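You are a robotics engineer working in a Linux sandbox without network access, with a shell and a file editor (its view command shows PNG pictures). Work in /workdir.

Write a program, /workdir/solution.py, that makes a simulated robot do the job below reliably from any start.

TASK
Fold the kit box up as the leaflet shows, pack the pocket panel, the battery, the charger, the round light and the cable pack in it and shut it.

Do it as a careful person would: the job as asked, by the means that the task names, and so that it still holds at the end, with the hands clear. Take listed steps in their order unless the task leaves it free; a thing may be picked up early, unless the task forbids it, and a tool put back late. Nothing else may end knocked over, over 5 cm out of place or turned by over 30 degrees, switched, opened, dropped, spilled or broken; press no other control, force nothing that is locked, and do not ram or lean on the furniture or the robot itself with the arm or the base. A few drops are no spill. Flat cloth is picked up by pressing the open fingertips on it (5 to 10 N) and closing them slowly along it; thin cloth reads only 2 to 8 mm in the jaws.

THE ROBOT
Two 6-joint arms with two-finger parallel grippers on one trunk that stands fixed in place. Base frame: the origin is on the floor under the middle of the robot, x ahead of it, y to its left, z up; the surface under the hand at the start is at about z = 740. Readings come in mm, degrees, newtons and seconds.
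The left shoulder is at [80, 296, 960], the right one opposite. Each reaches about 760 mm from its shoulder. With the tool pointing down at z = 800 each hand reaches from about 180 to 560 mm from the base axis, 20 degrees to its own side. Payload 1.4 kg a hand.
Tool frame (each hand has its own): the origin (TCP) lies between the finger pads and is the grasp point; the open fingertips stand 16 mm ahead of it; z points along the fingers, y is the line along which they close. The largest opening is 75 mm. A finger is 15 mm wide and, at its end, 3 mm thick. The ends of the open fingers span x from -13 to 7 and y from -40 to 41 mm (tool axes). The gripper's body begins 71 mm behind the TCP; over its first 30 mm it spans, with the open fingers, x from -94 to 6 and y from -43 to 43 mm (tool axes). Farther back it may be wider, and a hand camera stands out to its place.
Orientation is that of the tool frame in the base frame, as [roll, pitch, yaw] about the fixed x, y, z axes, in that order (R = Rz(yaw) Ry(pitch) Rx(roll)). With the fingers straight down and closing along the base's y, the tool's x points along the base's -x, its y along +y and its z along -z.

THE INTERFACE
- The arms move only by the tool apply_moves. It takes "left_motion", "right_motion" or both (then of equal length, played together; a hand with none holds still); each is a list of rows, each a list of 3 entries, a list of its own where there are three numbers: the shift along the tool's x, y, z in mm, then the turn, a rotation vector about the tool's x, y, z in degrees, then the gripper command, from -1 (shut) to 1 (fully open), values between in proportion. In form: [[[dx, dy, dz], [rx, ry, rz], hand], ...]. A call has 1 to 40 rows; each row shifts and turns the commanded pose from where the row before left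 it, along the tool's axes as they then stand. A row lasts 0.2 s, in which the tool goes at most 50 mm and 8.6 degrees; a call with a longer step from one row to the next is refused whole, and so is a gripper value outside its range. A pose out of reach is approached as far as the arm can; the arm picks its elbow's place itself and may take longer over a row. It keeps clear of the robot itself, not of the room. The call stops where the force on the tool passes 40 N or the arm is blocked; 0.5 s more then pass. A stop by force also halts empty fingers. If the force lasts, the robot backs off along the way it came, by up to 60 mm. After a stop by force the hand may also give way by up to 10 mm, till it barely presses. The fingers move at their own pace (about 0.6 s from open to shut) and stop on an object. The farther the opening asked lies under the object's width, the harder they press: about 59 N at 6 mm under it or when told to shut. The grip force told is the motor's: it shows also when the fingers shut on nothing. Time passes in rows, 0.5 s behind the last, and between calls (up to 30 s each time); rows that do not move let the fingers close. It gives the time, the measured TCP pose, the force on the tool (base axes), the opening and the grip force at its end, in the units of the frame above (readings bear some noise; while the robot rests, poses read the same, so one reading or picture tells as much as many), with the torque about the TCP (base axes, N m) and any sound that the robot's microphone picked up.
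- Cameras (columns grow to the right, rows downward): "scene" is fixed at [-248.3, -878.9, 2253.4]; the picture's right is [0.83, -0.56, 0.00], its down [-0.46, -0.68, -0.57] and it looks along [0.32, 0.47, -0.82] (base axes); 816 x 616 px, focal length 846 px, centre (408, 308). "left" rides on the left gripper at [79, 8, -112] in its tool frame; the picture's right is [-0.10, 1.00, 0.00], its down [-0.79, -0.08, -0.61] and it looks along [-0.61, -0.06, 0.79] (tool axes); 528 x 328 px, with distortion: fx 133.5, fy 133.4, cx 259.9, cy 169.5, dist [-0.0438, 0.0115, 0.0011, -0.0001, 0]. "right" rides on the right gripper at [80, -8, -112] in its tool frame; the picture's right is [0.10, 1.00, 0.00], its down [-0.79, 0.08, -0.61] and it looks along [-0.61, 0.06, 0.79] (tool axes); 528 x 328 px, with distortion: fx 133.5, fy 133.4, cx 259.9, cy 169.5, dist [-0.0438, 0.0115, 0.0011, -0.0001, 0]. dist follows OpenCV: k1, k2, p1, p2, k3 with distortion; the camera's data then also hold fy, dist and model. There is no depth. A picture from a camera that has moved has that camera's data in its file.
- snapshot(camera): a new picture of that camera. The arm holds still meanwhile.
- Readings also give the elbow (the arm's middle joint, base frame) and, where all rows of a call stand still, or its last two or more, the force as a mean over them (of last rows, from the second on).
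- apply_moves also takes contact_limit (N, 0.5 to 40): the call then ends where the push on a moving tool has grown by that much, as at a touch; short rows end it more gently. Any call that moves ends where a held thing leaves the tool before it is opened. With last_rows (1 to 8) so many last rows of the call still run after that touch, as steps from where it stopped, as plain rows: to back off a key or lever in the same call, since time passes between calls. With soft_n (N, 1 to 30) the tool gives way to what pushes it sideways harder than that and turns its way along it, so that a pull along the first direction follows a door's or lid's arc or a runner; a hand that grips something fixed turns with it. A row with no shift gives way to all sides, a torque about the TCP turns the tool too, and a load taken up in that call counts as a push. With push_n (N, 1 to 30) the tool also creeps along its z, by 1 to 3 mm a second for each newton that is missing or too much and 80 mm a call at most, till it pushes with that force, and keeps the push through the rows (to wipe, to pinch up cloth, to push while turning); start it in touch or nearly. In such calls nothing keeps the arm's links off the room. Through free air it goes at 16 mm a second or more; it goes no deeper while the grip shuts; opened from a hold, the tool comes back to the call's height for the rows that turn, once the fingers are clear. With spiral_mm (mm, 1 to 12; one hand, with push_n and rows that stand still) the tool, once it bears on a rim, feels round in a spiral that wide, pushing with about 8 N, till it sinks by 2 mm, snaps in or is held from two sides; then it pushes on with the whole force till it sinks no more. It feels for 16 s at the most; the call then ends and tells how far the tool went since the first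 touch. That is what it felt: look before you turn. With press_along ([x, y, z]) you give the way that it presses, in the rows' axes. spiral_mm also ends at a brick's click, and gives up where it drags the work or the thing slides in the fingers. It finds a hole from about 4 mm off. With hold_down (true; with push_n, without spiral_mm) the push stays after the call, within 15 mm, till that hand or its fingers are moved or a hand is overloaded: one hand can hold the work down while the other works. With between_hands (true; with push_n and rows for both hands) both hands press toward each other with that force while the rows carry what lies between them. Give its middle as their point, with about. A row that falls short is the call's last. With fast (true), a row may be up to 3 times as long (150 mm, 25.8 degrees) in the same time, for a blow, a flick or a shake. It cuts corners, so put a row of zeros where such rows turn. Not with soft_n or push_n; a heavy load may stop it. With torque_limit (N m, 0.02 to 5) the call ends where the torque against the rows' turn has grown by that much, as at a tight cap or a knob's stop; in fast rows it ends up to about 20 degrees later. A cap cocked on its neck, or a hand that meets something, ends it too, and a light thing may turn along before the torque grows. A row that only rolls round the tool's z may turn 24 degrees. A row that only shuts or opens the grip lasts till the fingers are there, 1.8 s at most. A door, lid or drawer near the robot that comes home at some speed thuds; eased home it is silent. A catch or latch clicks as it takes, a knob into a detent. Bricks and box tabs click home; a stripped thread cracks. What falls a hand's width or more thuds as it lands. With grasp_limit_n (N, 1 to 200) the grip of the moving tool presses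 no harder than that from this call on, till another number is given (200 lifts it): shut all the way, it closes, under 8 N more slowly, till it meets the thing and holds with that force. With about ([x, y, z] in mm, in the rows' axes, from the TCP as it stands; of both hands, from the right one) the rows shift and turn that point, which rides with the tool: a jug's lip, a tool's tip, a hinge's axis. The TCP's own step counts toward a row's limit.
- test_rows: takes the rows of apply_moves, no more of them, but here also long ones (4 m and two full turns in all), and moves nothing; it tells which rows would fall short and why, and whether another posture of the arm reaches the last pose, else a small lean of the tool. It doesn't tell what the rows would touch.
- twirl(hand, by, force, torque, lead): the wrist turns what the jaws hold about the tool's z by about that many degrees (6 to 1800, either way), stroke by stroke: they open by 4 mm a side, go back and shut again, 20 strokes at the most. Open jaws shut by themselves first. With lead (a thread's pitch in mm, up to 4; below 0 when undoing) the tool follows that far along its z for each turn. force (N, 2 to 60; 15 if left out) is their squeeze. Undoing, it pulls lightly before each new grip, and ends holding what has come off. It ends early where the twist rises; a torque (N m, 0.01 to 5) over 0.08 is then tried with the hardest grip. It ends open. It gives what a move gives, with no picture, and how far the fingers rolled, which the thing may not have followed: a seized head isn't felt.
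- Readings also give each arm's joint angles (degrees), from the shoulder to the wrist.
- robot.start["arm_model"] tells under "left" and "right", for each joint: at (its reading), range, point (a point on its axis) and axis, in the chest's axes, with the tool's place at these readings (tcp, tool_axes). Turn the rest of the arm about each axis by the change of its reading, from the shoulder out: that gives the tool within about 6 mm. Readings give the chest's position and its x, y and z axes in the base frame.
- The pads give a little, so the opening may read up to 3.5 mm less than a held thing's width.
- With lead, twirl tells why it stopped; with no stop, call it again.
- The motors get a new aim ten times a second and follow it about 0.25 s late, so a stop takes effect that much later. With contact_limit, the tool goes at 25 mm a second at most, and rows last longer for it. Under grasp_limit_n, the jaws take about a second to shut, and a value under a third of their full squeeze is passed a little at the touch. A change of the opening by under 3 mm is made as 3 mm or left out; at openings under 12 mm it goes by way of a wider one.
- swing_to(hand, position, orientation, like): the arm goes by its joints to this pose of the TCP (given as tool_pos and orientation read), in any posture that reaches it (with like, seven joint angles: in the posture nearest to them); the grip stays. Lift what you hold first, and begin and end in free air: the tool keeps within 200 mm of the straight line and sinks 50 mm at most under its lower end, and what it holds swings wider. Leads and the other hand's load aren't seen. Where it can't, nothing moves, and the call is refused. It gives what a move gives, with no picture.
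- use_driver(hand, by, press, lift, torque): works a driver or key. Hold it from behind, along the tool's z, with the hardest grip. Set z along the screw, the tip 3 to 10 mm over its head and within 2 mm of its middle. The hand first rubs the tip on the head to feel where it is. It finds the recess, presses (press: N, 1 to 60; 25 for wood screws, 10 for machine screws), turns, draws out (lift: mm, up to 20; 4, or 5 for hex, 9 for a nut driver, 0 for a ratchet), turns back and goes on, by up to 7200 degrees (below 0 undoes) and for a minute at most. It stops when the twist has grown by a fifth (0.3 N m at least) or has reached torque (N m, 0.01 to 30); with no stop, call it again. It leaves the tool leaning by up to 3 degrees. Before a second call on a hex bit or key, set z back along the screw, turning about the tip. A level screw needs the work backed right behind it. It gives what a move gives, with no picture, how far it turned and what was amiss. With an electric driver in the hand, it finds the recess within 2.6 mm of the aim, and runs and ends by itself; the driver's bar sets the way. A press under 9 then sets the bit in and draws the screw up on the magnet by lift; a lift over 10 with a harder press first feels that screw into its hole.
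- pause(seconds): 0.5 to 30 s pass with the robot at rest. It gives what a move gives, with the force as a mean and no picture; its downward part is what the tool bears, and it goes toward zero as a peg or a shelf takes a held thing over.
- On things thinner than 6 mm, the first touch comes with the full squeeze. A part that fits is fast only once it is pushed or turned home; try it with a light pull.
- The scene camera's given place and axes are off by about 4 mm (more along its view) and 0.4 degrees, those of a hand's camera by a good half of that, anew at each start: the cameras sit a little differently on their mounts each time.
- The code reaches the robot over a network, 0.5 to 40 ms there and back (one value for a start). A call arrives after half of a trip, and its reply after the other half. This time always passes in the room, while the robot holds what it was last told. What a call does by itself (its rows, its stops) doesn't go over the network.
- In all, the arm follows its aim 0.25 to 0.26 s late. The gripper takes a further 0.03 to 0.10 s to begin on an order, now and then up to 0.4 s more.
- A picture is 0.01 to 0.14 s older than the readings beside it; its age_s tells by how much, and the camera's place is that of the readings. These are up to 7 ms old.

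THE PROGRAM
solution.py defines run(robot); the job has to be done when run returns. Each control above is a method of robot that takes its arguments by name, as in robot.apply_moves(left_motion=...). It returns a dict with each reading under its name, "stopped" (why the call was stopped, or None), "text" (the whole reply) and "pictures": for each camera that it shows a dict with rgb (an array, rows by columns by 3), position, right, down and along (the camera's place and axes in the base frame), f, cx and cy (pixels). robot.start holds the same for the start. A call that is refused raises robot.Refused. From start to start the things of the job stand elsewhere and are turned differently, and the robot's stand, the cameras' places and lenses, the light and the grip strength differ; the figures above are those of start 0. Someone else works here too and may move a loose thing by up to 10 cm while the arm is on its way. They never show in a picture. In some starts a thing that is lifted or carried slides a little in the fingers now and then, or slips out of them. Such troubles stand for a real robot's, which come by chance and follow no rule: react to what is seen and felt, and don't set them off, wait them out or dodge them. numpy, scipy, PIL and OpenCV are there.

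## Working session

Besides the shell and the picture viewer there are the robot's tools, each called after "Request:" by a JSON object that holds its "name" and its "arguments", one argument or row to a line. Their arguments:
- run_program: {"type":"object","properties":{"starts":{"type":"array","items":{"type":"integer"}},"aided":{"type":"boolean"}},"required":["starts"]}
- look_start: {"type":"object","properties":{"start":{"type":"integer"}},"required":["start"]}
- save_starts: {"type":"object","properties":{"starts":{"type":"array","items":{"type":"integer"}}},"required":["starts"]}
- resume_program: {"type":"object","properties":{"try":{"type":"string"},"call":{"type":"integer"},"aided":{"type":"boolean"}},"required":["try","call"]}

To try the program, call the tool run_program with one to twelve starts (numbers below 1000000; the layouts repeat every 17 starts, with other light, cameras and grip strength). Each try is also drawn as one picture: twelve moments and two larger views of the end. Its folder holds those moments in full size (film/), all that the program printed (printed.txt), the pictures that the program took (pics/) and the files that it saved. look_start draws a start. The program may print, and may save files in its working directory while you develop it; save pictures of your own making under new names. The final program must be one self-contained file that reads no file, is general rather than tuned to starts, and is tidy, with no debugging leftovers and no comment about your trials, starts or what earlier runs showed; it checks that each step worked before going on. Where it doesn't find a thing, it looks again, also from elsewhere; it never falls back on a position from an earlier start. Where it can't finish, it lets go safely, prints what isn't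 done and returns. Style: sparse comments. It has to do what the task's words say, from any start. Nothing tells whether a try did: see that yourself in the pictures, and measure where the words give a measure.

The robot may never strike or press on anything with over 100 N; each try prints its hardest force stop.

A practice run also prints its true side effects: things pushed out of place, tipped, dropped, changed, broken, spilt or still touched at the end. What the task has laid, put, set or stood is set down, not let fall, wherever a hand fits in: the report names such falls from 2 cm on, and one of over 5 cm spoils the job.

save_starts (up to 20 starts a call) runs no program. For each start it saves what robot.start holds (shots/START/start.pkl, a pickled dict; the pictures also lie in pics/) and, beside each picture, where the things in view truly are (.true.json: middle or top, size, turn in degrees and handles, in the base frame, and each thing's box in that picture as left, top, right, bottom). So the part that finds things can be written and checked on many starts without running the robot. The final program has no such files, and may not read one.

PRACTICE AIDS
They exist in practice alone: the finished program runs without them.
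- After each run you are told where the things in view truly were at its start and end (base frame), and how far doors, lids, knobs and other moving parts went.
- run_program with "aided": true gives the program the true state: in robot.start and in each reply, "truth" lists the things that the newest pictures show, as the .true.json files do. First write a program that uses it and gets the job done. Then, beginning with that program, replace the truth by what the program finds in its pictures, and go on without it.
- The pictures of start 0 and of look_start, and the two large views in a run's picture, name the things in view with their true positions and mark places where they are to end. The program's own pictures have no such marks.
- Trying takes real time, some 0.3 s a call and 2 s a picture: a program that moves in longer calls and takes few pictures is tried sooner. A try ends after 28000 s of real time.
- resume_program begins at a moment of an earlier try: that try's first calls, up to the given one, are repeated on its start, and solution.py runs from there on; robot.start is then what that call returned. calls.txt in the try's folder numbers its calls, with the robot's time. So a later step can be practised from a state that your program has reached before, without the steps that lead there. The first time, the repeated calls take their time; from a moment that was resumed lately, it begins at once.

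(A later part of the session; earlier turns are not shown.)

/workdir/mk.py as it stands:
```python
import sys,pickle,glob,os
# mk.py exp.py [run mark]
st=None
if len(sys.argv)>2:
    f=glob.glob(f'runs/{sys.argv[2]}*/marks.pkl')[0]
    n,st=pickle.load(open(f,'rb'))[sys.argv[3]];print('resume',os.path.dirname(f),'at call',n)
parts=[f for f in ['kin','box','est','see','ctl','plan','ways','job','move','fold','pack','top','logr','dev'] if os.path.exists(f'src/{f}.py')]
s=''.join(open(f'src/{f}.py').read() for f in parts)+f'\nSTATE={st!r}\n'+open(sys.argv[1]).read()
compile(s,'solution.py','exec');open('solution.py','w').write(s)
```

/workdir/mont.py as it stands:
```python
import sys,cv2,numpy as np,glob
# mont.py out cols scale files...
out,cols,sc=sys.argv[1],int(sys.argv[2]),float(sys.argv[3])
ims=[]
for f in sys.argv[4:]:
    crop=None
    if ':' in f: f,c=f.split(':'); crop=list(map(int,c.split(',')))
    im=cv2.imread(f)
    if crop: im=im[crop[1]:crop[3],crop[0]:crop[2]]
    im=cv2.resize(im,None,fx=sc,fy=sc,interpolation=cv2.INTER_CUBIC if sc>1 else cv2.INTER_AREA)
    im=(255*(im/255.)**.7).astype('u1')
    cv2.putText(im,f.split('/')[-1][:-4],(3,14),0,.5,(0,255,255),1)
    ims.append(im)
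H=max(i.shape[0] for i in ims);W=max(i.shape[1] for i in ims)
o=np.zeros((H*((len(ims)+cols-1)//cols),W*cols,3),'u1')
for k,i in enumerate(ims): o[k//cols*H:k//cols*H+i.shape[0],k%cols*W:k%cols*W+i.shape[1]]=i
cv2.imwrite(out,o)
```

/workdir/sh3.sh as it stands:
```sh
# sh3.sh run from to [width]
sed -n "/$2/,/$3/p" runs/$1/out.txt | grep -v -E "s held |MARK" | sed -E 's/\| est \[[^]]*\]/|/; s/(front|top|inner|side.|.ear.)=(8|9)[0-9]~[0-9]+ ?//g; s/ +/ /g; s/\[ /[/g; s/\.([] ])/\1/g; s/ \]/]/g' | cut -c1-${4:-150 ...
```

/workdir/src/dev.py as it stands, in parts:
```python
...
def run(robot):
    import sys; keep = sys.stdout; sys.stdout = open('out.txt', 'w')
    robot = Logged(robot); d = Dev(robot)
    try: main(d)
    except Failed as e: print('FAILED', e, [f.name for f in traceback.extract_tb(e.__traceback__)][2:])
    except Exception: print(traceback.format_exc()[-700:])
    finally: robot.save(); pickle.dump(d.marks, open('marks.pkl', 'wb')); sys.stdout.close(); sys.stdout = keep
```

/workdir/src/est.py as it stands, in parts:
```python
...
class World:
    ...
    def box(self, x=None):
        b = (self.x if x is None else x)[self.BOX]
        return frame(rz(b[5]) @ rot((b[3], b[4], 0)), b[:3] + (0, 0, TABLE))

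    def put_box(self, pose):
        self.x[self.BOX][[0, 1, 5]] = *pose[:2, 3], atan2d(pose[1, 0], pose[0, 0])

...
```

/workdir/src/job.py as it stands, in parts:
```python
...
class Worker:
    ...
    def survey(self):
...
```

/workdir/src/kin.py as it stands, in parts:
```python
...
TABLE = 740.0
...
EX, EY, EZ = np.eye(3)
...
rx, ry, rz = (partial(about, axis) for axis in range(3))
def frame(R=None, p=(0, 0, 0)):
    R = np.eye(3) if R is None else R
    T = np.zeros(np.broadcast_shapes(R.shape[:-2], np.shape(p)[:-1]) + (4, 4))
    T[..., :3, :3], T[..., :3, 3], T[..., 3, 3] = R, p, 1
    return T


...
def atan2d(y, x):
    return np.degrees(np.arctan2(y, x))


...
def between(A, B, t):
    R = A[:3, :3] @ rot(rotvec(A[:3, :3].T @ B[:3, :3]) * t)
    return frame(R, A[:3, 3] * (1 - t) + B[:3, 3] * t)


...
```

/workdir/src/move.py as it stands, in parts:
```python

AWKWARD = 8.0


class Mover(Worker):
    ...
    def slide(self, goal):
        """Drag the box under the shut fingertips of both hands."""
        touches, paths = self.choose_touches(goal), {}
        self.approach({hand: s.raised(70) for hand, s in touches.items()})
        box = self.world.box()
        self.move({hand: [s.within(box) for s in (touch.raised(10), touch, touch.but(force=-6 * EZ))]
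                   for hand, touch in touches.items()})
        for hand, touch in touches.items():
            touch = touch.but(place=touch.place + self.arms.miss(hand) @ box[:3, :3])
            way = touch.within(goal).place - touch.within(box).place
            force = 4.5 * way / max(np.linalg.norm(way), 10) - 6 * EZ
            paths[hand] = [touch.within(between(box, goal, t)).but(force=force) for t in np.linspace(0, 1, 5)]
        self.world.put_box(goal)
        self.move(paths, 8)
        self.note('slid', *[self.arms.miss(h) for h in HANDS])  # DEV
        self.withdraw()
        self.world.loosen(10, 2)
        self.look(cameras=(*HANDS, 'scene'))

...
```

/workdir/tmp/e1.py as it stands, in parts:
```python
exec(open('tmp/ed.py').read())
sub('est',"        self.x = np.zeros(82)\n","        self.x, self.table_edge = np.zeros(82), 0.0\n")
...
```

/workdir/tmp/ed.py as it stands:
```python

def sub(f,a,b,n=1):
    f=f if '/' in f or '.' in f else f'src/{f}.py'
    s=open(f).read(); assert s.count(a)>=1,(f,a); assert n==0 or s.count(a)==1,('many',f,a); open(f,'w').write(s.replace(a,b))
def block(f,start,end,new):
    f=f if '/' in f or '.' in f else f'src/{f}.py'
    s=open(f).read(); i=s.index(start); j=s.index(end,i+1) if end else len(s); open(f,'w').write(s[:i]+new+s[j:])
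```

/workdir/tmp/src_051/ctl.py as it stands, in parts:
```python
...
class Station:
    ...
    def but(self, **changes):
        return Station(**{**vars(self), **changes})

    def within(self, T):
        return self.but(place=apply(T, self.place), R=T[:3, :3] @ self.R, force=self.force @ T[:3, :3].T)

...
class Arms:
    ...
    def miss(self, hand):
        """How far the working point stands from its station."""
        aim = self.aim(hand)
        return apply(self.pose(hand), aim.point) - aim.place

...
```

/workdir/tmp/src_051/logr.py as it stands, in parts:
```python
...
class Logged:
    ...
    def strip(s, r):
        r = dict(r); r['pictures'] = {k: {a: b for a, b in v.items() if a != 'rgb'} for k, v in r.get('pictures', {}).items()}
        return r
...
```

```bash
cd /workdir; sh sh3.sh 056_start51 "PLAN back" "FAILED" 170 | head -24; echo; sh sh3.sh 056_start60 "PLAN back" "MARK back" 170;  echo; sh sh3.sh 056_start53 "PLAN back" "MARK back" 170; echo; sh sh3.sh 056_start66 "PLAN back" "MARK back" 170
```

```text
PLAN back right [30 -91.5] flip -1 lean 12 cost 6.9 [3.3 1.9 42 -30 0]
551s look [263, 190] #239 b434,137,-19 | flap=47~1 wing+=91~0 wing-=92~0
554s hold [2 0.3 2.7] #240 b434,137,-19 F [-0.4 0.3 1] w75
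556s down 4.2 #241 b434,137,-19 lf=42 F [0.3 -0.8 12.6] w74
558s edge [3.9 21.6 8.4] #242 b434,137,-19 lf=49 F [0.4 0.3 -1.3] w75
Trying again, as the finger slipped over the edge.
565s look [298, 256, 154] #248 b435,136,-19 | flap=47~0 wing+=91~0 wing-=92~0
PLAN back right [30 -91.5] flip -1 lean 12 cost 6.9 [3.2 1.9 42 -30 0]
572s look [269, 200] #251 b435,136,-19 | flap=47~0 wing+=91~0 wing-=92~0
574s hold [2.2 0.2 2.9] #252 b435,136,-19 F [0.5 0.2 -0.7] w75
577s down 4.9 #253 b435,136,-19 lf=42 F [0.4 -1.1 15.2] w74
579s edge [3.8 21.7 10.1] #254 b435,136,-19 lf=49 F [3.3 0.8 -2.5] w75
Trying again, as the finger slipped over the edge.
586s look [299, 257, 157] #260 b435,135,-19 | flap=47~0 wing+=91~0 wing-=92~0
PLAN back right [30 -91.5] flip -1 lean 12 cost 7.0 [3.2 2 42 -30 0]
592s look [270, 194] #263 b435,135,-19 | flap=47~0 wing+=91~0 wing-=92~0
595s hold [2.1 -1.4 3] #264 b436,134,-19 F [0.7 1.2 -1.1] w75
597s down 4.6 #265 b436,134,-19 lf=43 F [1 -3.2 20.5] w74
599s edge [3.9 22 9] #266 b436,134,-19 lf=49 F [0.3 -0.2 -0.2] w75
Trying again, as the finger slipped over the edge.
606s look [303, 264, 151] #272 b436,134,-19 | back=2~1 lid=-2~1 flap=48~0 wing+=90~0 wing-=92~0
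PLAN back right [30 -91.5] flip -1 lean 12 cost 7.0 [3.2 2.1 42 -30 0]
612s look [267, 194] #275 b436,134,-19 | flap=47~0 wing+=90~0 wing-=92~0
615s hold [1.6 -2 2.9] #276 b438,133,-19 F [0.3 0.2 0.2] w75

PLAN back right [-30 -91.5] flip -1 lean 0 cost 2.5 [0 2 42 0 -30]
588s look [162, 319] #254 b381,90,15 | flap=63~0 wing+=96~0 wing-=92~0
590s hold [-1 -0.1 0.2] #255 b381,91,15 F [-0.3 0.3 0.3] w75
592s down -0.6 #256 b381,91,15 F [3.9 -1.4 9.7] w75
595s edge [-1.9 8.5 1.1] #257 b381,91,15 BW=6 l=6 F [2.4 -2.8 -1.9] w75
602s edge [-1.9 6.4 -0.6] #258 b381,91,15 BW=33 l=14 F [1.2 -0.7 -2.2] w75
607s rel #259 b381,91,15 BW=8 l=-1 F [1.4 -0.5 0.2] w75
614s edge [-2.2 5.1 0.1] #260 b381,91,15 BW=37 l=11 F [1.7 -1.5 -0.8] w75
617s 100 [-1.4 -2.6 -1.3] #261 b381,91,15 BW=91 l=20 F [-3.4 -3.4 -1.6] w75
631s look [78, 369] #266 b381,91,15 BW=40 | back=37~1 lid=9~1 flap=63~0 wing+=96~0 wing-=92~0

PLAN back right [-30 -91.5] flip -1 lean 0 cost 2.6 [0 2.1 42 0 -30]
518s look [127, 290] #231 b380,89,14 | flap=67~0 wing+=93~0 wing-=92~0
521s hold [-0.8 1.1 -1.3] #232 b380,89,14 F [1.2 -0.3 -1.3] w75
523s down 1.1 #233 b380,89,14 F [-1 -0.8 10.5] w74
525s edge [-1.3 1 -1.8] #234 b380,89,14 BW=4 l=5 F [0.1 -5.9 -0.4] w75
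532s edge [-0.2 6.8 -0.7] #235 b380,89,14 BW=32 l=16 F [0.3 -1.1 -0.6] w75
537s rel #236 b380,89,14 BW=8 l=1 F [1.5 -0.7 0.1] w75
544s edge [0.9 5.8 0.4] #237 b380,89,14 BW=36 l=13 F [3.9 -1.9 -0.9] w75
548s 100 [1.4 -1.9 -2.1] #238 b380,89,14 BW=91 l=20 F [0.5 -1.9 0.5] w75
561s look [82, 142] #243 b380,89,14 BW=40 | back=41~2 lid=13~3 flap=67~0 wing+=93~0 wing-=92~0

PLAN back right [-30 -91.5] flip -1 lean 0 cost 2.7 [0 1.4 42 -30 -30]
525s look [169, 261] #226 b373,55,5 | flap=62~0 wing+=92~0 wing-=93~0
527s hold [-1.7 -1.5 0.2] #227 b373,55,5 F [-0.9 0.8 0.9] w75
529s down 1.8 #228 b373,55,5 F [-0.6 -1.5 11.4] w75
532s edge [1.1 1.2 -0.7] #229 b373,55,5 BW=4 l=5 F [1.5 -4.2 -0.9] w75
539s edge [3.4 1.8 -2] #230 b373,55,5 BW=27 l=20 F [0.5 -1.1 0.4] w75
544s rel #231 b373,55,5 BW=6 l=5 F [-1.6 -0.7 1.2] w75
550s edge [1.8 3.5 -0.6] #232 b373,55,5 BW=32 l=18 F [-0.8 -1.2 -2] w75
554s 100 [0.9 -2.6 -0.2] #233 b373,55,5 BW=91 l=19 F [-1.7 -4.1 -1.7] w75
568s look [88, 287] #238 b373,54,5 BW=40 l=6 | back=38~1 lid=9~1 flap=63~0 wing+=92~0 wing-=93~0
```

```bash
cd /workdir; for s in 51 54 60 66; do echo "=== $s"; grep -B9 "Trying again, as the finger slipped" runs/056_start$s/out.txt | head -10 | grep -v -E "s held |MARK" | sed -E 's/(front|top|inner|side.|.ear.)=(8|9)[0-9]~[0-9]+ ?//g; s/ +/ /g; s/\[ /[/g; s/\.([] ])/\1/g; s/ \]/]/g' | cut -c1-170; done
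```

```text
=== 51
PLACE 4 [366 109 -28]
PLAN side+ right [101.5 -35] flip -1 lean 12 cost 3.7 [3 0.6 30 -30 -30]
52s look [156, 172] #23 b368,102,-27 | est [366.4 109.9 -27.5] 
55s hold [0.1 -1 1.4] #24 b368,102,-27 F [-1.4 -2 1.2] w75
57s down 0.6 #25 b368,102,-27 F [0.7 0.6 10.1] w75
59s edge [-1.7 0.2 -3.5] #26 b368,102,-27 ls=3 F [9 -0.9 -2] w75
63s edge [-43.9 -8.9 -3.4] #27 b368,102,-27 ls=0 F [2.4 5.2 -0.7] w75
Trying again, as the finger slipped over the edge.
--
=== 54
136s look [97, 135] #69 b404,127,-13 rfe=-5 rs=84 | est [398.7 132.4 -12] fear+=-16~0 bear+=-16~1 fear-=-12~2 bear-=-12~3
PLAN side- right [-101.5 -70] flip 1 lean 0 cost 4.7 [0 0.6 30 60 30]
148s look [120, 136] #72 b404,127,-13 rbe=-5 | est [397.9 131.8 -12] fear+=-16~0 bear+=-16~0 fear-=-9~1 bear-=-12~3
151s hold [-1.3 -1.1 2.1] #73 b404,127,-13 F [-0.2 -0.4 -0.4] w75
155s edge [15.8 -0.5 3.3] #75 b404,127,-13 rs=100 F [-2.4 -1.6 1.1] w30
Trying again, as the finger slipped over the edge.
=== 60
PLAN wing+ right [97 -278] flip 1 lean 0 cost 0.9 [0 0.6 30 -60 -250]
392s look [111, 123] #155 b363,90,2 ls=89 | est [358.8 90 2] 
394s hold [-1.3 0.7 0.7] #156 b363,90,2 F [2 0.5 0.1] w75
396s down -0.4 #157 b363,90,2 F [1.9 0.1 8.4] w75
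399s edge [0.4 1.4 -2.7] #158 b363,90,2 llw=5 F [10.9 -0.6 -1.8] w75
402s edge [3.9 1.2 -0.3] #159 b362,90,2 TILT4 llw=9 F [7.8 -1 -1] w75
404s rel #160 b362,90,2 llw=0 F [-3.3 0.1 0.3] w75
406s edge [-41.5 0.4 -2.9] #161 b362,90,2 F [2 -0.1 -0.3] w75
Trying again, as the finger slipped over the edge.
=== 66
423s look [130, 135] #173 b370,54,6 llw=93 | est [368.7 56.7 5.7] wing+=92~1 
PLAN wing- left [-97 -218] flip -1 lean 12 cost 7.0 [5.1 0.1 15 60 -275]
429s look [133, 119] #176 b370,54,6 | est [369.4 56.7 5.7] wing+=92~0 
432s hold [2 -0.6 0.1] #177 b370,54,6 F [-0.7 -1.6 -0.3] w75
434s down 1.8 #178 b370,54,6 F [0.3 2.8 10.8] w75
436s edge [2.7 2 0.1] #179 b370,54,6 rlw=6 F [-8.8 -0.1 -3.5] w75
440s edge [41.4 -4.2 4.5] #180 b373,55,5 rlw=1 F [1.1 -4.2 -1.8] w75
Trying again, as the finger slipped over the edge.
```

```bash
cd /workdir; sed -n "/PLAN flap/,/MARK flap/p" runs/056_start51/out.txt | sed -E 's/\| est \[[^]]*\]/|/; s/(front|top|inner|side.|.ear.)=(8|9)[0-9]~[0-9]+ ?//g; s/ +/ /g' | cut -c1-150; echo;  sed -n "/PLAN flap/,/MARK flap/p" runs/056_start60/out.txt | sed -E 's/\| est \[[^]]*\]/|/; s/(front|top|inner|side.|.ear.)=(8|9)[0-9]~[0-9]+ ?//g; s/ +/ /g' | cut -c1-150; echo; sed -n "/MARK side+/,/ear is not/p" runs/056_start54/out.txt | sed -E 's/ +/ /g' | cut -c1-190
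```

```text
PLAN flap right [ 0. -317.7] flip -1 lean 0 cost 0.2 [ 0. 0.1 15. 0. -200. ]
517s look [214, 126] #221 b435,140,-19 | wing+=91~0 wing-=92~0
520s hold [-1. 0.3 0.5] #222 b435,140,-19 F [0.3 0.3 0.6] w75
522s down -0.7 #223 b435,140,-19 F [-1.3 0.4 9.1] w75
524s edge [ 1.3 -0.5 -0.9] #224 b435,140,-19 lf=6 F [-2.9 -9.3 -2.1] w75
528s edge [ 0.2 -0.6 -1.2] #225 b435,140,-19 lf=28 F [ 0.3 -11.4 -0.9] w75
529s rel #226 b435,140,-19 lf=10 F [-0.9 -0.6 1. ] w75
532s edge [ 2.6 -2.8 1.2] #227 b435,140,-19 lf=41 F [-0.9 -8.5 1.4] w75
534s over [ 9.5 26.3 2.4] #228 b435,140,-19 lf=91 F [ 0.5 -0. 1.1] w30
536s held 23.5 [ 0. 2.8 -1.1] #229 b435,140,-19 lf=64 F [-0.1 1.5 -0.6] w30
537s held 12.0 [ 0. 2.8 -1.1] #230 b435,140,-19 F [ 0.4 0.1 -0.4] w30
539s held 12.0 [ 0. 2.8 -1.1] #231 b435,140,-19 F [ 0.7 0.7 -1.7] w30
540s held 12.0 [ 0. 2.8 -1.1] #232 b435,140,-19 F [ 0.1 -0.2 -0.9] w30
REGAIN flap 40
545s look [212, 206] #236 b434,137,-19 lf=49 | flap=47~1 wing+=91~0 wing-=92~0
MARK flap 236

PLAN flap right [ -25. -317.7] flip -1 lean 0 cost 0.3 [ 0. 0.1 15. -30. -200. ]
556s look [206, 175] #236 b381,91,15 | wing+=96~0 wing-=92~0
558s hold [-0.6 1. -0.4] #237 b381,91,15 F [-0.4 0.5 -0.2] w75
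561s down -1.3 #238 b381,91,15 F [ 2.1 -1. 7.3] w75
563s edge [-0.9 0.5 -0.6] #239 b381,91,15 lf=7 F [ 1.9 -10.1 -1.8] w75
566s edge [-0.2 0.7 -1.3] #240 b381,91,15 lf=28 F [-2.2 -8.7 1.1] w75
568s rel #241 b381,91,15 lf=10 F [0.2 0.1 0.3] w75
570s edge [-1.7 -3.7 0.2] #242 b381,91,15 lf=38 F [-0.3 -7.9 0.4] w75
572s over [-1.4 13.3 -1.2] #243 b381,91,15 lf=130 F [ 1.8 -4.1 0.7] w30
574s held 12.8 [ 0. 2.8 -1.1] #244 b381,91,15 lf=119 F [ 2.5 -0.8 1.3] w30
576s held 5.5 [ 0. 2.8 -1.1] #245 b381,91,15 F [ 1.3 -1.5 1.4] w30
577s held 5.3 [ 0. 2.8 -1.1] #246 b381,91,15 F [ 2.2 -1.6 2. ] w30
579s held 5.3 [ 0. 2.8 -1.1] #247 b381,91,15 F [ 1.4 -0.8 1.2] w30
583s look [245, 200] #251 b381,90,15 lf=66 | flap=63~1 wing+=96~0 wing-=93~0
MARK flap 251

MARK side+ 49
PLAN side- left [-101.5 70. ] flip 1 lean 12 cost 11.2 [ 9.4 1.7 42. 30. 60. ]
105s look [128, 134] #52 b403,126,-13 | est [397.4 130.5 -12.3] side+=86~0 fear+=-16~0 bear+=-16~1
107s hold [0. 1.3 3.7] #53 b403,127,-13 F [-1.6 -0.6 0.2] w74
109s down 2.0 #54 b403,127,-13 F [ 0.1 1.9 16.2] w74
111s edge [-1.1 -1.2 -1.5] #55 b403,127,-13 rs=6 F [-11.1 0.6 -1.6] w75
115s edge [-1.2 -0.3 -0.8] #56 b403,127,-13 rs=27 F [-10.8 -0.4 -1. ] w75
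116s rel #57 b403,127,-13 rs=8 F [-1.1 1.2 1.1] w74
119s edge [-7.5 0.7 -2. ] #58 b403,127,-13 rs=34 F [-7.3 2. 0.3] w75
122s over [-10.7 2.3 -2. ] #59 b403,127,-13 rfe=-8 rs=139 F [-8.5 -1.3 10.3] w31
123s held -4.0 [ 7.4 0. -11.9] #60 b403,127,-13 rfe=-14 rs=141 F [-6.9 -1.9 10.9] w31
125s held -2.2 [ 7.3 0. -11.8] #61 b403,127,-13 F [-7.7 -1.9 9.2] w31
126s held -2.1 [ 7.2 0. -11.6] #62 b403,127,-13 F [-5.5 -0.6 7.5] w31
128s held -2.3 [ 7.2 0. -11.6] #63 b403,127,-13 F [-6. -0.2 8.6] w31
130s held -2.3 [ 7.2 0. -11.6] #64 b403,127,-13 rfe=-17 rs=143 F [-5.9 0.7 10.5] w31
131s held -1.6 [ 7. 0. -11.1] #65 b403,127,-13 F [-7.2 -1.2 7.3] w31
136s look [97, 135] #69 b404,127,-13 rfe=-5 rs=84 | est [398.7 132.4 -12. ] side+=86~0 fear+=-16~0 bear+=-16~1 side-=81~1 fear-=-12~2 bear-=-12~3
MARK side- 69
PLAN side- right [-101.5 -70. ] flip 1 lean 0 cost 4.7 [ 0. 0.6 30. 60. 30. ]
148s look [120, 136] #72 b404,127,-13 rbe=-5 | est [397.9 131.8 -12. ] side+=86~0 fear+=-16~0 bear+=-16~0 side-=83~0 fear-=-9~1 bear-=-12~3
151s hold [-1.3 -1.1 2.1] #73 b404,127,-13 F [-0.2 -0.4 -0.4] w75
155s edge [15.8 -0.5 3.3] #75 b404,127,-13 rs=100 F [-2.4 -1.6 1.1] w30
Trying again, as the finger slipped over the edge.
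REGAIN side- 120
162s look [343, 182, 210] #81 b412,125,-12 rs=84 | est [407. 128.9 -11.7] side+=86~0 fear+=-16~0 bear+=-16~0 side-=123~3 fear-=-9~1 bear-=-12~2
PLAN fear+ left flip 1 lean 0 skew 0 last 150 cost 0.0 [ 0. 0. 0. 0. -180.]
168s look [75, 209] #84 b412,125,-12 | est [407. 129. -11.7] side+=86~0 fear+=-16~0 bear+=-16~0 side-=122~3 fear-=-9~1 bear-=-12~1
170s hold [ 1. -1.2 -0.2] #85 b412,125,-12 F [-1. 0.4 -1.1] w40
172s astride [-0.6 1.2 -0.1] #86 b412,125,-12 F [-1.7 0. 0.8] w40
177s ear [ 0.5 1.1 -0.6] 2.0 #87 b412,125,-12 lfe=150 ls=91 F [ 5.2 0.7 -0.3] w2
186s look [181, 186] #92 b412,125,-12 lfe=85 ls=88 | est [406.9 128.7 -11.8] side+=86~0 fear+=88~2 bear+=-16~0 side-=122~3 fear-=-10~1 bear-=-12~1
MARK fear+ 92
PLAN fear- left flip -1 lean 0 skew 0 last 150 cost 0.0 [ 0. 0. 0. -60. -240.]
191s look [86, 153] #95 b412,125,-12 | est [407. 129.1 -11.7] side+=86~0 fear+=86~1 bear+=-16~0 side-=122~3 fear-=-10~1 bear-=-11~1
194s hold [ 0.1 -1.9 -0.2] #96 b412,125,-12 F [ 0.9 1.2 -0.3] w40
195s astride [-0.6 0.8 0.2] #97 b412,125,-12 rs=83 F [-0. 0.1 1.3] w40
201s ear [-1.3 1.5 -1.3] 0.0 #98 b412,125,-12 rs=80 F [ 2.1 0.1 -1.5] w0
Trying again, as the ear is not between the fingers.
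```

```bash
cd /workdir; sed -n "/MARK bear-/,/hand was held/p" runs/056_start52/out.txt | sed -E 's/ +/ /g' | cut -c1-190; for s in 51 53 60 66; do echo == $s; sh sh3.sh 056_start$s "PLAN front" "MARK front" 130 | grep -E "PLAN|up |behind|roll|squee|strok|press"; done
```

```text
MARK bear- 122
PLAN front left [-15. 91.5] flip 1 lean 0 cost 0.2 [ 0. 0.1 15. 0. -60. ]
322s look [166, 169] #125 b396,69,-9 | est [392.8 70.4 -8.7] side+=85~0 fear+=86~1 bear+=93~1 side-=86~0 fear-=87~3 bear-=94~4
324s hold [ 1.1 -2.1 -1.4] #126 b396,69,-9 F [-1.6 0.4 1. ] w75
326s down -1.8 #127 b396,69,-9 F [1.2 1.3 6.6] w75
328s edge [ 1.7 0.1 -1.5] #128 b396,69,-9 FW=4 iw=3 wt=3 F [ 1.7 9. -0.3] w75
333s edge [ 0.9 -2. 0.7] #129 b396,69,-9 FW=18 iw=12 wt=13 F [0.4 5.9 0.1] w75
335s rel #130 b396,69,-9 FW=5 iw=1 wt=1 F [-0.8 -1.6 0.2] w75
339s edge [ 1.4 -0.6 -1.3] #131 b396,69,-9 FW=33 iw=12 wt=13 F [ 2.4 3.6 -0.2] w75
342s up [ 0.5 5.3 -0.6] #132 b396,69,-9 FW=90 lfe=90 rfe=90 wt=15 F [-1.8 4.8 0.5] w30
348s behind #134 b396,69,-9 FW=44 iw=1 rfe=85 rs=86 wt=1 F [0.3 0. 0.8] w60
352s roll90 [ 0.8 -1.9 0.2] #135 b396,69,-9 FW=91 iw=13 lfe=97 rfe=97 wt=70 F [0.3 0.5 4.4] w63
355s roll148 [-0.1 -1.2 5. ] #136 b396,69,-9 iw=39 lfe=93 rfe=92 rs=90 wt=98 F [-0.2 2. 9.1] w31
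!! 137 stopped in row 2 (left hand): the held thing left the tool; the commanded pose is now the measured one []
358s squeezed #138 b396,70,-9 iw=99 lfe=90 rfe=90 wt=72 F [-0.5 4.4 28.3] w13
364s stroked #140 b396,70,-9 FW=89 iw=89 rs=89 wt=79 F [-0.6 0. 15.9] w19
!! 141 stopped in row 2 (left hand): the held thing left the tool; the commanded pose is now the measured one []
367s pressed #142 b410,90,-8 TILT14 BW=8 iw=109 wt=63 F [ -2.2 -4.4 -24.8] w16
!! 144 stopped in row 5 (left hand): the force on the tool passed its limit at 58 N (the readings are from after the stop); the commanded pose is now the measured one []
Trying again, as a hand was held up.
== 51
PLAN front left [-15 91.5] flip 1 lean 0 cost 0.7 [0 0.6 30 0 -60]
337s up [0.9 5.1 -0.1] #147 b378,117,-23 FW=90 lfe=90 rfe=90 F [0.8 4.5 -0.6] w30
343s behind #149 b378,117,-23 FW=44 iw=1 lfe=85 rfe=85 wt=2 F [1.8 1.2 -0.3] w63
347s roll90 [0.2 1.2 -2.4] #150 b378,117,-23 FW=90 iw=13 lfe=96 rfe=90 wt=76 F [-0.6 -0.7 4.9] w63
350s roll148 [0.4 -0.2 3] #151 b378,117,-23 iw=47 lfe=92 ls=90 wt=98 F [0.9 -0.1 6.7] w29
353s squeezed #152 b378,117,-23 iw=110 lfe=90 ls=88 wt=70 F [-1.7 -0.4 4.2] w8
359s stroked #154 b378,117,-23 F [-1 -0.2 9.7] w10
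366s pressed #155 b378,117,-23 F [0.4 0.8 -0.9] w0
374s stroked #158 b378,117,-23 iw=105 wt=76 F [-1.9 -1.2 10] w8
380s pressed #159 b378,117,-23 iw=99 wt=80 F [-0.9 -0.4 -0.8] w0 [click]
== 53
PLAN front left [-15 91.5] flip 1 lean 0 cost 0.2 [0 0.1 15 0 -60]
331s up [-1.5 3.9 -0.3] #143 b403,135,-1 FW=91 iw=12 rfe=91 rs=86 F [0 4.5 0.7] w31
337s behind #145 b403,135,-1 FW=44 iw=1 rfe=85 wt=3 F [0.1 0 1.6] w60
342s roll90 [-0.4 -1.1 -0.1] #146 b403,135,-1 FW=90 iw=13 lfe=97 rfe=97 wt=72 F [-1.8 -0.3 4.6] w63
344s roll148 [-1.5 -0.9 4.1] #147 b403,135,-1 iw=43 lfe=93 rfe=93 rs=90 wt=98 F [-0.9 2.5 8.6] w29
347s squeezed #148 b403,134,-1 iw=110 lfe=90 rfe=90 rs=89 wt=70 F [-2.6 -0.1 4.6] w8
353s stroked #150 b403,134,-1 iw=100 wt=80 F [-1.2 0.7 25.4] w9 [click]
360s pressed #151 b403,134,-1 iw=95 wt=85 F [0 -0.3 -1.3] w0
== 60
PLAN front left [0 91.5] flip 1 lean 0 cost 0.1 [0 0.1 15 0 -60]
355s up [-0.1 4.8 -0.7] #141 b362,91,2 FW=91 lfe=91 rfe=91 rs=86 F [-1.9 5.9 1.7] w30
361s behind #143 b362,90,2 FW=44 iw=1 rfe=85 wt=2 F [0.2 0.8 0.1] w60
365s roll90 [1 -4.5 -1.2] #144 b362,90,2 FW=90 iw=14 lfe=97 rfe=97 wt=73 F [-1.3 -0.5 3] w63
367s roll148 [-0.4 0.7 3] #145 b362,90,2 iw=46 lfe=91 rfe=91 rs=90 wt=98 F [0.8 2.4 8.4] w28
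370s squeezed #146 b362,90,2 iw=110 lfe=90 rfe=90 rs=88 wt=70 F [-2.1 1.2 3] w8
377s stroked #148 b362,90,2 iw=100 wt=80 F [-1.3 0.5 23.9] w9 [click]
383s pressed #149 b362,90,2 iw=94 wt=85 F [0.4 -0.7 -0.3] w0
== 66
PLAN front left [0 91.5] flip 1 lean 0 cost 0.2 [0 0.1 15 0 -60]
357s up [1.2 3.3 0.1] #143 b369,54,6 FW=90 lfe=91 ls=86 rfe=91 wt=16 F [0 6.1 -0.5] w30
363s behind #145 b369,54,6 FW=44 iw=1 lfe=85 rfe=85 wt=3 F [-3.2 0.9 0.4] w63
367s roll90 [0.2 -1.6 -0.6] #146 b369,54,6 FW=90 iw=14 lfe=96 rfe=97 wt=74 F [-1.1 1 4.6] w63
370s roll148 [-1.3 -0.8 1.3] #147 b369,54,6 iw=47 lfe=91 ls=90 rfe=91 rs=90 wt=98 F [2 1.2 6.9] w29
373s squeezed #148 b369,54,6 iw=110 lfe=90 rfe=90 rs=88 wt=70 F [-0.6 1.2 7.2] w9
379s stroked #150 b369,54,6 iw=99 wt=81 F [-1.4 -0.9 12.5] w9 [click]
385s pressed #151 b369,54,6 iw=91 wt=88 F [0.4 0.2 -0.6] w0
```

```bash
cd /workdir; for s in 53 60 66; do echo == $s; sh sh3.sh 056_start$s "PLAN lid" "MARK lid" 190 | head -12; done
```

```text
== 53
PLAN lid right -30 flip -1 lean 0 cost 0.4 [0 0.4 15 -30 89]
725s look [204, 57] #322 b380,91,15 | back=40~0 lid=14~1 flap=67~0 wing+=93~0 wing-=92~0
727s hold [-1.1 0.1 -0.7] #323 b380,91,15 F [-1.7 0.7 0.5] w0
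732s 50 [1.1 -1.5 5.2] #324 b380,91,15 BW=91 l=40 F [1.5 -2.7 10.3] w0
REGAIN lid 40
738s look [204, 98] #329 b380,92,15 lbe=97 rbe=97 | back=88~1 lid=42~2 flap=67~0 wing+=93~0 wing-=92~0
749s tucked [-0.8 -3.6 1.8] [-2.8 -1.9 19.6] #331 b376,102,14 lbe=100 rbe=106 F [1.2 -6.5 26.5] w0
754s pressed [-0.8 0.6 0.2] #333 b376,104,14 l=29 rbe=95 F [0.3 -0.1 -0.3] w0
REGAIN pose [371.6 102.4 -0 -0 -0 14.6]
REGAIN lid 30
756s look [62, 100] #337 b376,104,14 | back=88~1 lid=31~1 flap=88~3 wing+=93~0 wing-=92~0
PLAN lid right -30 flip -1 lean 0 cost 0.1 [0 0.1 15 -30 89]
== 60
PLAN lid right -30 flip -1 lean 0 cost 0.6 [0 0.6 30 -30 89]
792s look [178, 0] #337 b381,91,15 | back=38~0 lid=9~0 flap=63~0 wing+=96~0 wing-=92~0
794s hold [0.3 -0.9 1.9] #338 b381,91,15 F [-0.3 -0.7 1.2] w0
800s 50 [-0.4 -1.3 -0.4] #339 b381,91,15 BW=91 l=46 F [-4.1 -2.1 3.9] w0
805s look [215, 135] #344 b381,91,15 l=63 | back=89~1 lid=63~1 flap=63~0 wing+=96~0 wing-=92~0
812s tucked [0.3 -1 -1] [-0.8 -0.3 -0.6] #346 b381,91,15 BW=87 l=81 lf=93 F [1.7 -0.9 4.8] w0
816s pressed [-2.8 1.5 -0.4] #348 b381,91,15 l=92 lf=87 rbe=90 F [0.5 -0.5 -0.3] w0
819s look [210, 229] #352 b381,91,15 | back=87~1 lid=89~1 flap=88~3 wing+=96~0 wing-=92~0
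== 66
PLAN lid right -30 flip -1 lean 0 cost 0.6 [0 0.6 30 -30 89]
695s look [143, 27] #301 b368,53,5 | back=39~0 lid=7~1 flap=63~0 wing+=92~0 wing-=92~0
698s hold [1.1 0.7 0.3] #302 b368,53,5 F [-0.1 0.9 1] w0
703s 50 [-0.4 0.5 0.8] #303 b368,53,5 BW=91 l=46 F [0.7 -0.4 3.8] w0
708s look [229, 134] #308 b368,54,5 lbe=93 l=61 | back=89~1 lid=62~1 flap=63~0 wing+=92~0 wing-=92~0
716s tucked [0.3 -0.7 0.5] [1.7 1.9 0.5] #310 b368,54,5 BW=87 l=81 lf=92 rbe=90 F [-0.4 -2 1.8] w0
720s pressed [-0.4 1.3 -0.2] #312 b368,53,5 l=92 lf=87 F [0.4 -0.5 -0.8] w0
723s look [209, 277] #316 b368,53,5 | back=86~0 lid=94~4 flap=88~3 wing+=92~0 wing-=92~0
```

```bash
cd /workdir; cat tmp/lib.py | head -40; ls runs/056_start53/pics | tail -5; grep -n -E "^ *(32[0-9]|33[0-7])\b" runs/056_start53/calls.txt | cut -c1-120
```

```text
import pickle,glob,json,sys,os,time
for f in ['kin','box','est','see','ctl','plan','ways','job','move','fold','pack','top']:
    if os.path.exists(f'/workdir/src/{f}.py'): exec(compile(open(f'/workdir/src/{f}.py').read(),f'/workdir/src/{f}.py','exec'))
np.set_printoptions(precision=1,suppress=True,linewidth=200)
def truth(s):
    t=json.load(open(glob.glob(f'/workdir/shots/{s}/pics/*scene.true.json')[0]))
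    return {x['name']:x for x in t['things']}
def start(s): return pickle.load(open(f'/workdir/shots/{s}/start.pkl','rb'))
def truebox(s):
    b=truth(s)['kit box'];return frame(rz(b['yaw']+180),(*b['centre'][:2],740))
class FakeRobot:
    """ideal arms, no pictures"""
    Refused=RuntimeError
    def __init__(s,st):
        s.start=start(st);s.T={h:read_pose(s.start,h) for h in HANDS};s.w={h:75 for h in HANDS};s.log=[(0,0,{})];s.n=0;s.t=0
    def reply(s):
        r={'heard':'click','text':'','stopped':None,'clock':s.t}
        for h in HANDS:
            r[h+'_tool_pos']=s.T[h][:3,3];r[h+'_orientation']=Rotation.from_matrix(s.T[h][:3,:3]).as_euler('xyz',degrees=True);r[h+'_grip_width']=s.w[h];r[h+'_ft_force']=[0,0,0]
        return r
    def item(s,n): return ''
    def pause(s,seconds): s.t+=seconds;return s.reply()
    def apply_moves(s,fast=False,**k):
        n=0
        for h in HANDS:
            for d,r,g in k.get(h+'_motion',[]):
                assert np.linalg.norm(d)<=50*(1+2*fast) and np.linalg.norm(r)<=8.6*(1+2*fast),(d,r)
                s.T[h]=s.T[h]@frame(rot(r),d);s.w[h]=(g+1)*37.5;n=len(k[h+'_motion'])
        s.t+=n*.2+.5;s.n+=1
        return s.reply()
def fake(cls,x,y,yaw):
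    j=cls(FakeRobot(3));j.world.x[World.BOX]=x,y,0,0,0,yaw
    j.look=lambda *a,**k:0;j.mark=lambda n:0;j.note=lambda *a,**k:0;j.arms.miss=lambda h:np.zeros(3)
    return j
def survey(s):
    out,tr=pickle.load(open(glob.glob(f'/workdir/runs/05[01]_start{s+17}/survey.pkl')[0],'rb'))
    return [Picture(*o[:3]) for o in out]
def sheet(ims,cols,out='tmp/m.png'):
    H=max(i.shape[0] for i in ims);W=max(i.shape[1] for i in ims)
    o=np.zeros((H*((len(ims)+cols-1)//cols),W*cols,3),'u1')
419_right.png
426_left.json
426_left.png
427_right.json
427_right.png
320:320 724.8 s apply_moves
321:321 724.8 s snapshot
322:322 724.8 s snapshot
323:323 727.4 s apply_moves
324:324 732.0 s apply_moves
325:325 734.5 s apply_moves
326:326 736.6 s apply_moves
327:327 737.6 s apply_moves
328:328 737.6 s snapshot
329:329 737.6 s snapshot
330:330 741.3 s apply_moves
331:331 748.9 s apply_moves
332:332 750.4 s apply_moves
333:333 753.5 s apply_moves
334:334 754.8 s apply_moves
335:335 756.0 s apply_moves
336:336 756.0 s snapshot
337:337 756.0 s snapshot
```

```bash
cd /workdir; cat >> tmp/lib.py <<'EOF'
def picfiles(run):
    log=pickle.load(open(f'/workdir/runs/{run}/log.pkl','rb'));fs=sorted(glob.glob(f'/workdir/runs/{run}/pics/*.png'))
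    snaps=[i for i,l in enumerate(log) if l[0]=='snapshot'];fs=[f for f in fs if not os.path.basename(f).startswith('000')]
    return dict(zip(snaps[::-1],fs[::-1]))
EOF
python3 -c "
exec(open('tmp/lib.py').read())
p=picfiles('056_start53');print(len(p),[p[i] for i in (321,322,328,329)])
log=pickle.load(open('runs/056_start53/log.pkl','rb'))
for n in (323,324,327,331):
  print(n,[(t['name'][8:],t['now']) for t in log[n][2]['truth'] if 'now' in t])
import subprocess;subprocess.run(['python3','mont.py','tmp/m.png','2','1.6',p[328],p[329]])
"
```

```text
135 ['/workdir/runs/056_start53/pics/363_left.png', '/workdir/runs/056_start53/pics/364_right.png', '/workdir/runs/056_start53/pics/370_left.png', '/workdir/runs/056_start53/pics/371_right.png']
323 [('wall top', 84.5), ('lid', 6.5), ('inner wall', 94.7), ('front wall', 89.5), ('right lid wing', 93.1), ('back wall', 38.8), ('right back ear', 94.3), ('right side', 88.9), ('lid flap', 68.8)]
324 [('wall top', 84.5), ('lid', 39.8), ('inner wall', 94.7), ('front wall', 89.9), ('back wall', 90.6), ('right lid wing', 93.1), ('right back ear', 94.3), ('right side', 89.0), ('lid flap', 68.8)]
327 [('lid', 39.9), ('back wall', 90.7), ('lid flap', 68.8), ('right lid wing', 93.1), ('right back ear', 96.5), ('wall top', 84.5), ('right side', 89.0), ('left back ear', 96.7), ('front wall', 89.5)]
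331 [('wall top', 84.5), ('lid', 39.6), ('inner wall', 94.7), ('front wall', 89.5), ('back wall', 91.1), ('right lid wing', 93.1), ('right back ear', 105.9), ('right front ear', 89.6), ('lid flap', 69.5)]
```

View /workdir/tmp/m.png

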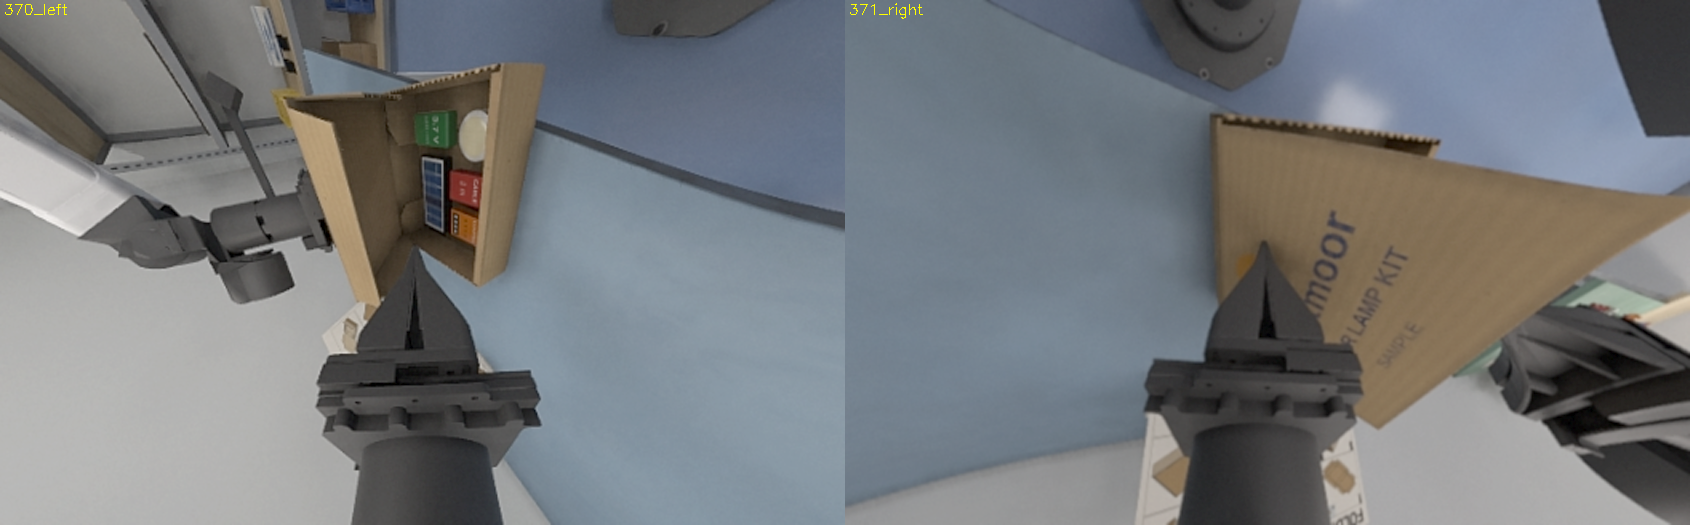

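```bash
cd /workdir; cat > tmp/c1.py <<'EOF'
exec(open('tmp/lib.py').read())
import re
for d in sorted(glob.glob('runs/0[345]*')):
    try: log=pickle.load(open(d+'/log.pkl','rb'))
    except Exception: continue
    last={};out=None;mx=0
    for i,l in enumerate(log):
        for t in l[2].get('truth',[]):
            if 'now' in t: last[''.join(w[0] for w in t['name'].split()[2:])]=t['now']
        if last.get('l',0)>35 and last.get('bw',0)>80:
            if out is None: out=dict(last)
            mx=max(mx,last['l'])
    if out: print(d[5:],'max',mx,' '.join(f'{k}={out.get(k)}' for k in ('l','bw','llw','rlw','lbe','rbe','ls','rs','lf')))
EOF
python3 tmp/c1.py; grep -E "llw" runs/056_start53/out.txt | tail -3 | cut -c1-100
```

```text
046_start3 max 94.8 l=45.4 bw=86.7 llw=101.7 rlw=102.3 lbe=None rbe=94.6 ls=89.3 rs=90.3 lf=103.2
049_start3 max 92.8 l=47.8 bw=90.6 llw=101.7 rlw=102.3 lbe=90.0 rbe=94.6 ls=None rs=90.2 lf=67.7
053_start40 max 92.6 l=46.2 bw=90.5 llw=94.0 rlw=95.1 lbe=91.2 rbe=92.7 ls=88.9 rs=88.9 lf=66.1
056_start53 max 40.0 l=39.8 bw=90.6 llw=79.7 rlw=93.1 lbe=94.0 rbe=94.3 ls=88.9 rs=89.0 lf=68.8
056_start60 max 92.5 l=45.7 bw=90.6 llw=97.1 rlw=94.2 lbe=94.0 rbe=94.3 ls=88.9 rs=89.0 lf=65.5
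056_start66 max 92.5 l=46.4 bw=90.6 llw=93.2 rlw=93.3 lbe=89.9 rbe=93.3 ls=89.8 rs=89.1 lf=64.8
385s over [-4.9 -0.2 -0.8] #164 b403,135,-1 llw=161 F [ 0.3 -0.5  3.6] w30
397s look [114, 137] #173 b403,135,-1 llw=94 | est [399.3 132.5  -1.1] front=89~1 top=90~1 inner=90~
423s slid [-0.4 -5.1 -0. ] [14.9 -0.1  0.6] #178 b385,96,10 llw=80 F [3.6 1.4 0.4] w0
```

```bash
cd /workdir; cat > tmp/c2.py <<'EOF'
import re,glob,sys
for f in sorted(glob.glob(f'runs/{sys.argv[1]}*/out.txt')):
    b=None
    for l in open(f):
        l=re.sub(r' +',' ',l.strip()).replace('. ',' ').replace('.]',']').replace('[ ','[')
        if l.startswith('PLACE'): p=l.split(' ',2)[2]
        if l.startswith('TOUCH'): t=l.split(' ',2)[2]
        m=re.search(r' b(\S+)',l)
        if 's slid' in l: print(f[14:16],b,'->',p,'got',m.group(1),t,'miss',l[l.index('['):l.index('#')])
        if m and '#' in l: b=m.group(1)
EOF
python3 tmp/c2.py 056; cat exp/g2.py; cat runs/055*/out.txt | cut -c1-150 | grep -E "slid|TOUCH" | head
```

```text
51 368,102,-27 -> [376 130 -16] got 381,118,-23 [-60 0] [60 -240] miss [7.3 7.2 -0.2] [9.4 3 0.1] 
51 379,116,-23 -> [432 150 -16] got 430,129,-22 [-60 0] [60 -240] miss [14.1 0.9 0.8] [11.8 8.3 -0 ] 
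51 430,129,-22 -> [432 150 -16] got 436,141,-19 [-60 0] [60 -240] miss [3.6 6.8 -0.2] [8 4.9 0.6] 
52 460,45,-18 -> [390 70 -8] got 405,72,-12 [-60 0] [60 -240] miss [-13.6 7.9 0.8] [-6.8 5 -0 ] 
52 405,72,-12 -> [390 70 -8] got 396,69,-9 [-60 0] [60 -240] miss [-4.4 -3 0.2] [2 -0.2 -0.3] 
53 449,128,8 -> [404 90 32] got 446,105,20 [-60 60] [-60 -240] miss [-10.3 -4.5 -0.6] [8.2 -2.2 -0.6] 
53 445,104,20 -> [390 130 -8] got 403,135,-1 [-60 120] [-60 -180] miss [-2.7 3.5 0.1] [-14.5 -1.6 0.8] 
53 403,135,-1 -> [376 90 16] got 385,96,10 [-60 0] [60 -240] miss [-0.4 -5.1 -0 ] [14.9 -0.1 0.6] 
53 385,97,10 -> [376 90 16] got 380,89,14 [-60 0] [60 -240] miss [-0.2 -4.2 0.2] [13.5 8.4 0.3] 
54 418,99,-4 -> [404 130 -16] got 402,126,-13 [-60 0] [60 -240] miss [-6.5 8.1 -0.1] [-5.1 1.8 0.7] 
60 510,133,4 -> [432 90 32] got 472,104,19 [-60 60] [-60 -240] miss [-8.3 -3.5 0.1] [8.4 -4.9 -0.5] 
60 468,103,19 -> [362 90 0] got 375,80,8 [0 60] [0 -240] miss [-13.1 -1 0.5] [3.1 0.7 0.5] 
60 376,80,7 -> [362 90 0] got 362,91,2 [0 60] [0 -240] miss [-5.7 7.7 -0 ] [-3.7 2.5 0.5] 
60 363,90,2 -> [376 90 16] got 380,88,10 [0 60] [-60 -240] miss [5.6 -5.2 0.2] [2 -0.7 -0.2] 
60 380,88,10 -> [376 90 16] got 380,91,14 [0 60] [-60 -240] miss [0.9 0.2 -0.1] [1.4 -0 0 ] 
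60 380,91,14 -> [376 90 16] got 381,91,15 [0 60] [-60 -240] miss [2.5 -0.1 -0.1] [0.1 -1.6 -0.3] 
66 354,116,20 -> [390 90 -8] got 381,91,3 [-60 0] [60 -240] miss [12.1 -7.3 0.2] [-0.4 -0.9 -0.4] 
66 383,90,6 -> [362 50 8] got 369,54,6 [-60 0] [60 -240] miss [-2.6 -11.4 1 ] [-2.1 -4.3 0.4] 
def main(d):
    spots={'left':Station((0,40,CARD+1),DOWN,0),'right':Station((0,-230,CARD+1),DOWN,0)}
    for N,ff,shift,turn in ((4,0,(-50,0,0),0),(8,0,(0,-50,0),0),(5,0.6,(50,0,0),0),(5,0.6,(-30,30,0),12)):
        d.approach({h:s.raised(60) for h,s in spots.items()})
        box=d.world.box();goal=frame(None,shift)@box@frame(rz(turn))
        d.move({h:[x.within(box) for x in (s.raised(10),s,s.but(force=-9*EZ))] for h,s in spots.items()})
        on={h:s.but(place=s.place+d.arms.miss(h)@box[:3,:3]) for h,s in spots.items()}
        d.note('touch',*[d.arms.miss(h) for h in HANDS],*[d.arms.force(h) for h in HANDS])
        P={h:[s.within(between(box,goal,t)).but(force=N*(ff*unit(s.within(goal).place-s.within(box).place)-EZ)) for t in np.linspace(0,1,5)] for h,s in on.items()}
        d.move(P,8)
        d.note('slid',N,ff,*[d.arms.miss(h) for h in HANDS],*[d.arms.force(h) for h in HANDS])
        d.move({h:[x for s in [d.arms.aim(h).but(place=d.arms.aim(h).place+d.arms.miss(h))] for x in (s.but(force=-N*EZ),s.raised(5),s.raised(60))] for h in HANDS})
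        d.world.put_box(goal);d.world.loosen(15,4);d.look()
27s slid 4 0 [13.3 -0.   0.4] [23.4  3.8  0.8] [ 4.8 -1.3  3.8] [4.2 0.9 9.7] #25 b394,102,-4  
37s slid 8 0 [-1.7 18.7 -0.3] [ 6.2 16.2  0.6] [-1.7  3.7  8.6] [1.9 4.2 5.8] #33 b393,77,-3  
48s slid 5 0.6 [ 4.2 -0.4 -0.1] [7.9 2.  0.2] [-4.2  2.   4.2] [-3.8 -1.2  4.7] #41 b432,77,-2  
58s slid 5 0.6 [-0.8  2.3  0.2] [ 3.7  4.9 -0.6] [ 0.5 -1.3  2.8] [-5.1 -3.2  4.8] #49 b410,103,6  
```

```bash
cd /workdir; cat > tmp/e2.py <<'EOF'
exec(open('tmp/ed.py').read())
block('move',"        for hand, touch in touches.items():\n            touch = touch.but","        self.world.put_box(goal)","""        ways = {hand: touch.within(goal).place - touch.within(box).place for hand, touch in touches.items()}
        longest = max(map(np.linalg.norm, ways.values()))
        for hand, touch in touches.items():
            touch, way = touch.but(place=touch.place + self.arms.miss(hand) @ box[:3, :3]), ways[hand] / longest
            force = DRAG_FORCE * (TABLE_FRICTION * way - max(np.linalg.norm(way), 0.5) * EZ)
            paths[hand] = [touch.within(between(box, goal, t)).but(force=force) for t in np.linspace(0, 1, 5)]
""")
sub('move',"AWKWARD = 8.0\n","AWKWARD = 8.0\nDRAG_FORCE, TABLE_FRICTION = 16.0, 0.45\n")
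EOF
python3 tmp/e2.py; cat > exp/g3.py <<'EOF'
def main(d):
    global DRAG_FORCE,TABLE_FRICTION
    d.survey()
    a=d.world.box();x,y=a[:2,3]
    goal={0:(376,130,-16),1:(390,70,-8),2:(404,90,32)}[int(x>400)+int(x>400 and y>100)]
    b=frame(rz(goal[2]),(*goal[:2],TABLE))
    for DRAG_FORCE,TABLE_FRICTION in ((12,.45),(18,.45),(18,.3)):
        for g in (b,a):
            print('PLACE 0',DRAG_FORCE,TABLE_FRICTION,np.r_[g[:2,3],atan2d(g[1,0],g[0,0])].round())
            d.slide(g)
EOF
sed -i "s/self.note('slid', \*\[self.arms.miss(h) for h in HANDS\])/self.note('slid', *[self.arms.miss(h).round() for h in HANDS], *[self.arms.force(h).round() for h in HANDS])/" src/move.py; python3 mk.py exp/g3.py
```

```text
(no output)
```

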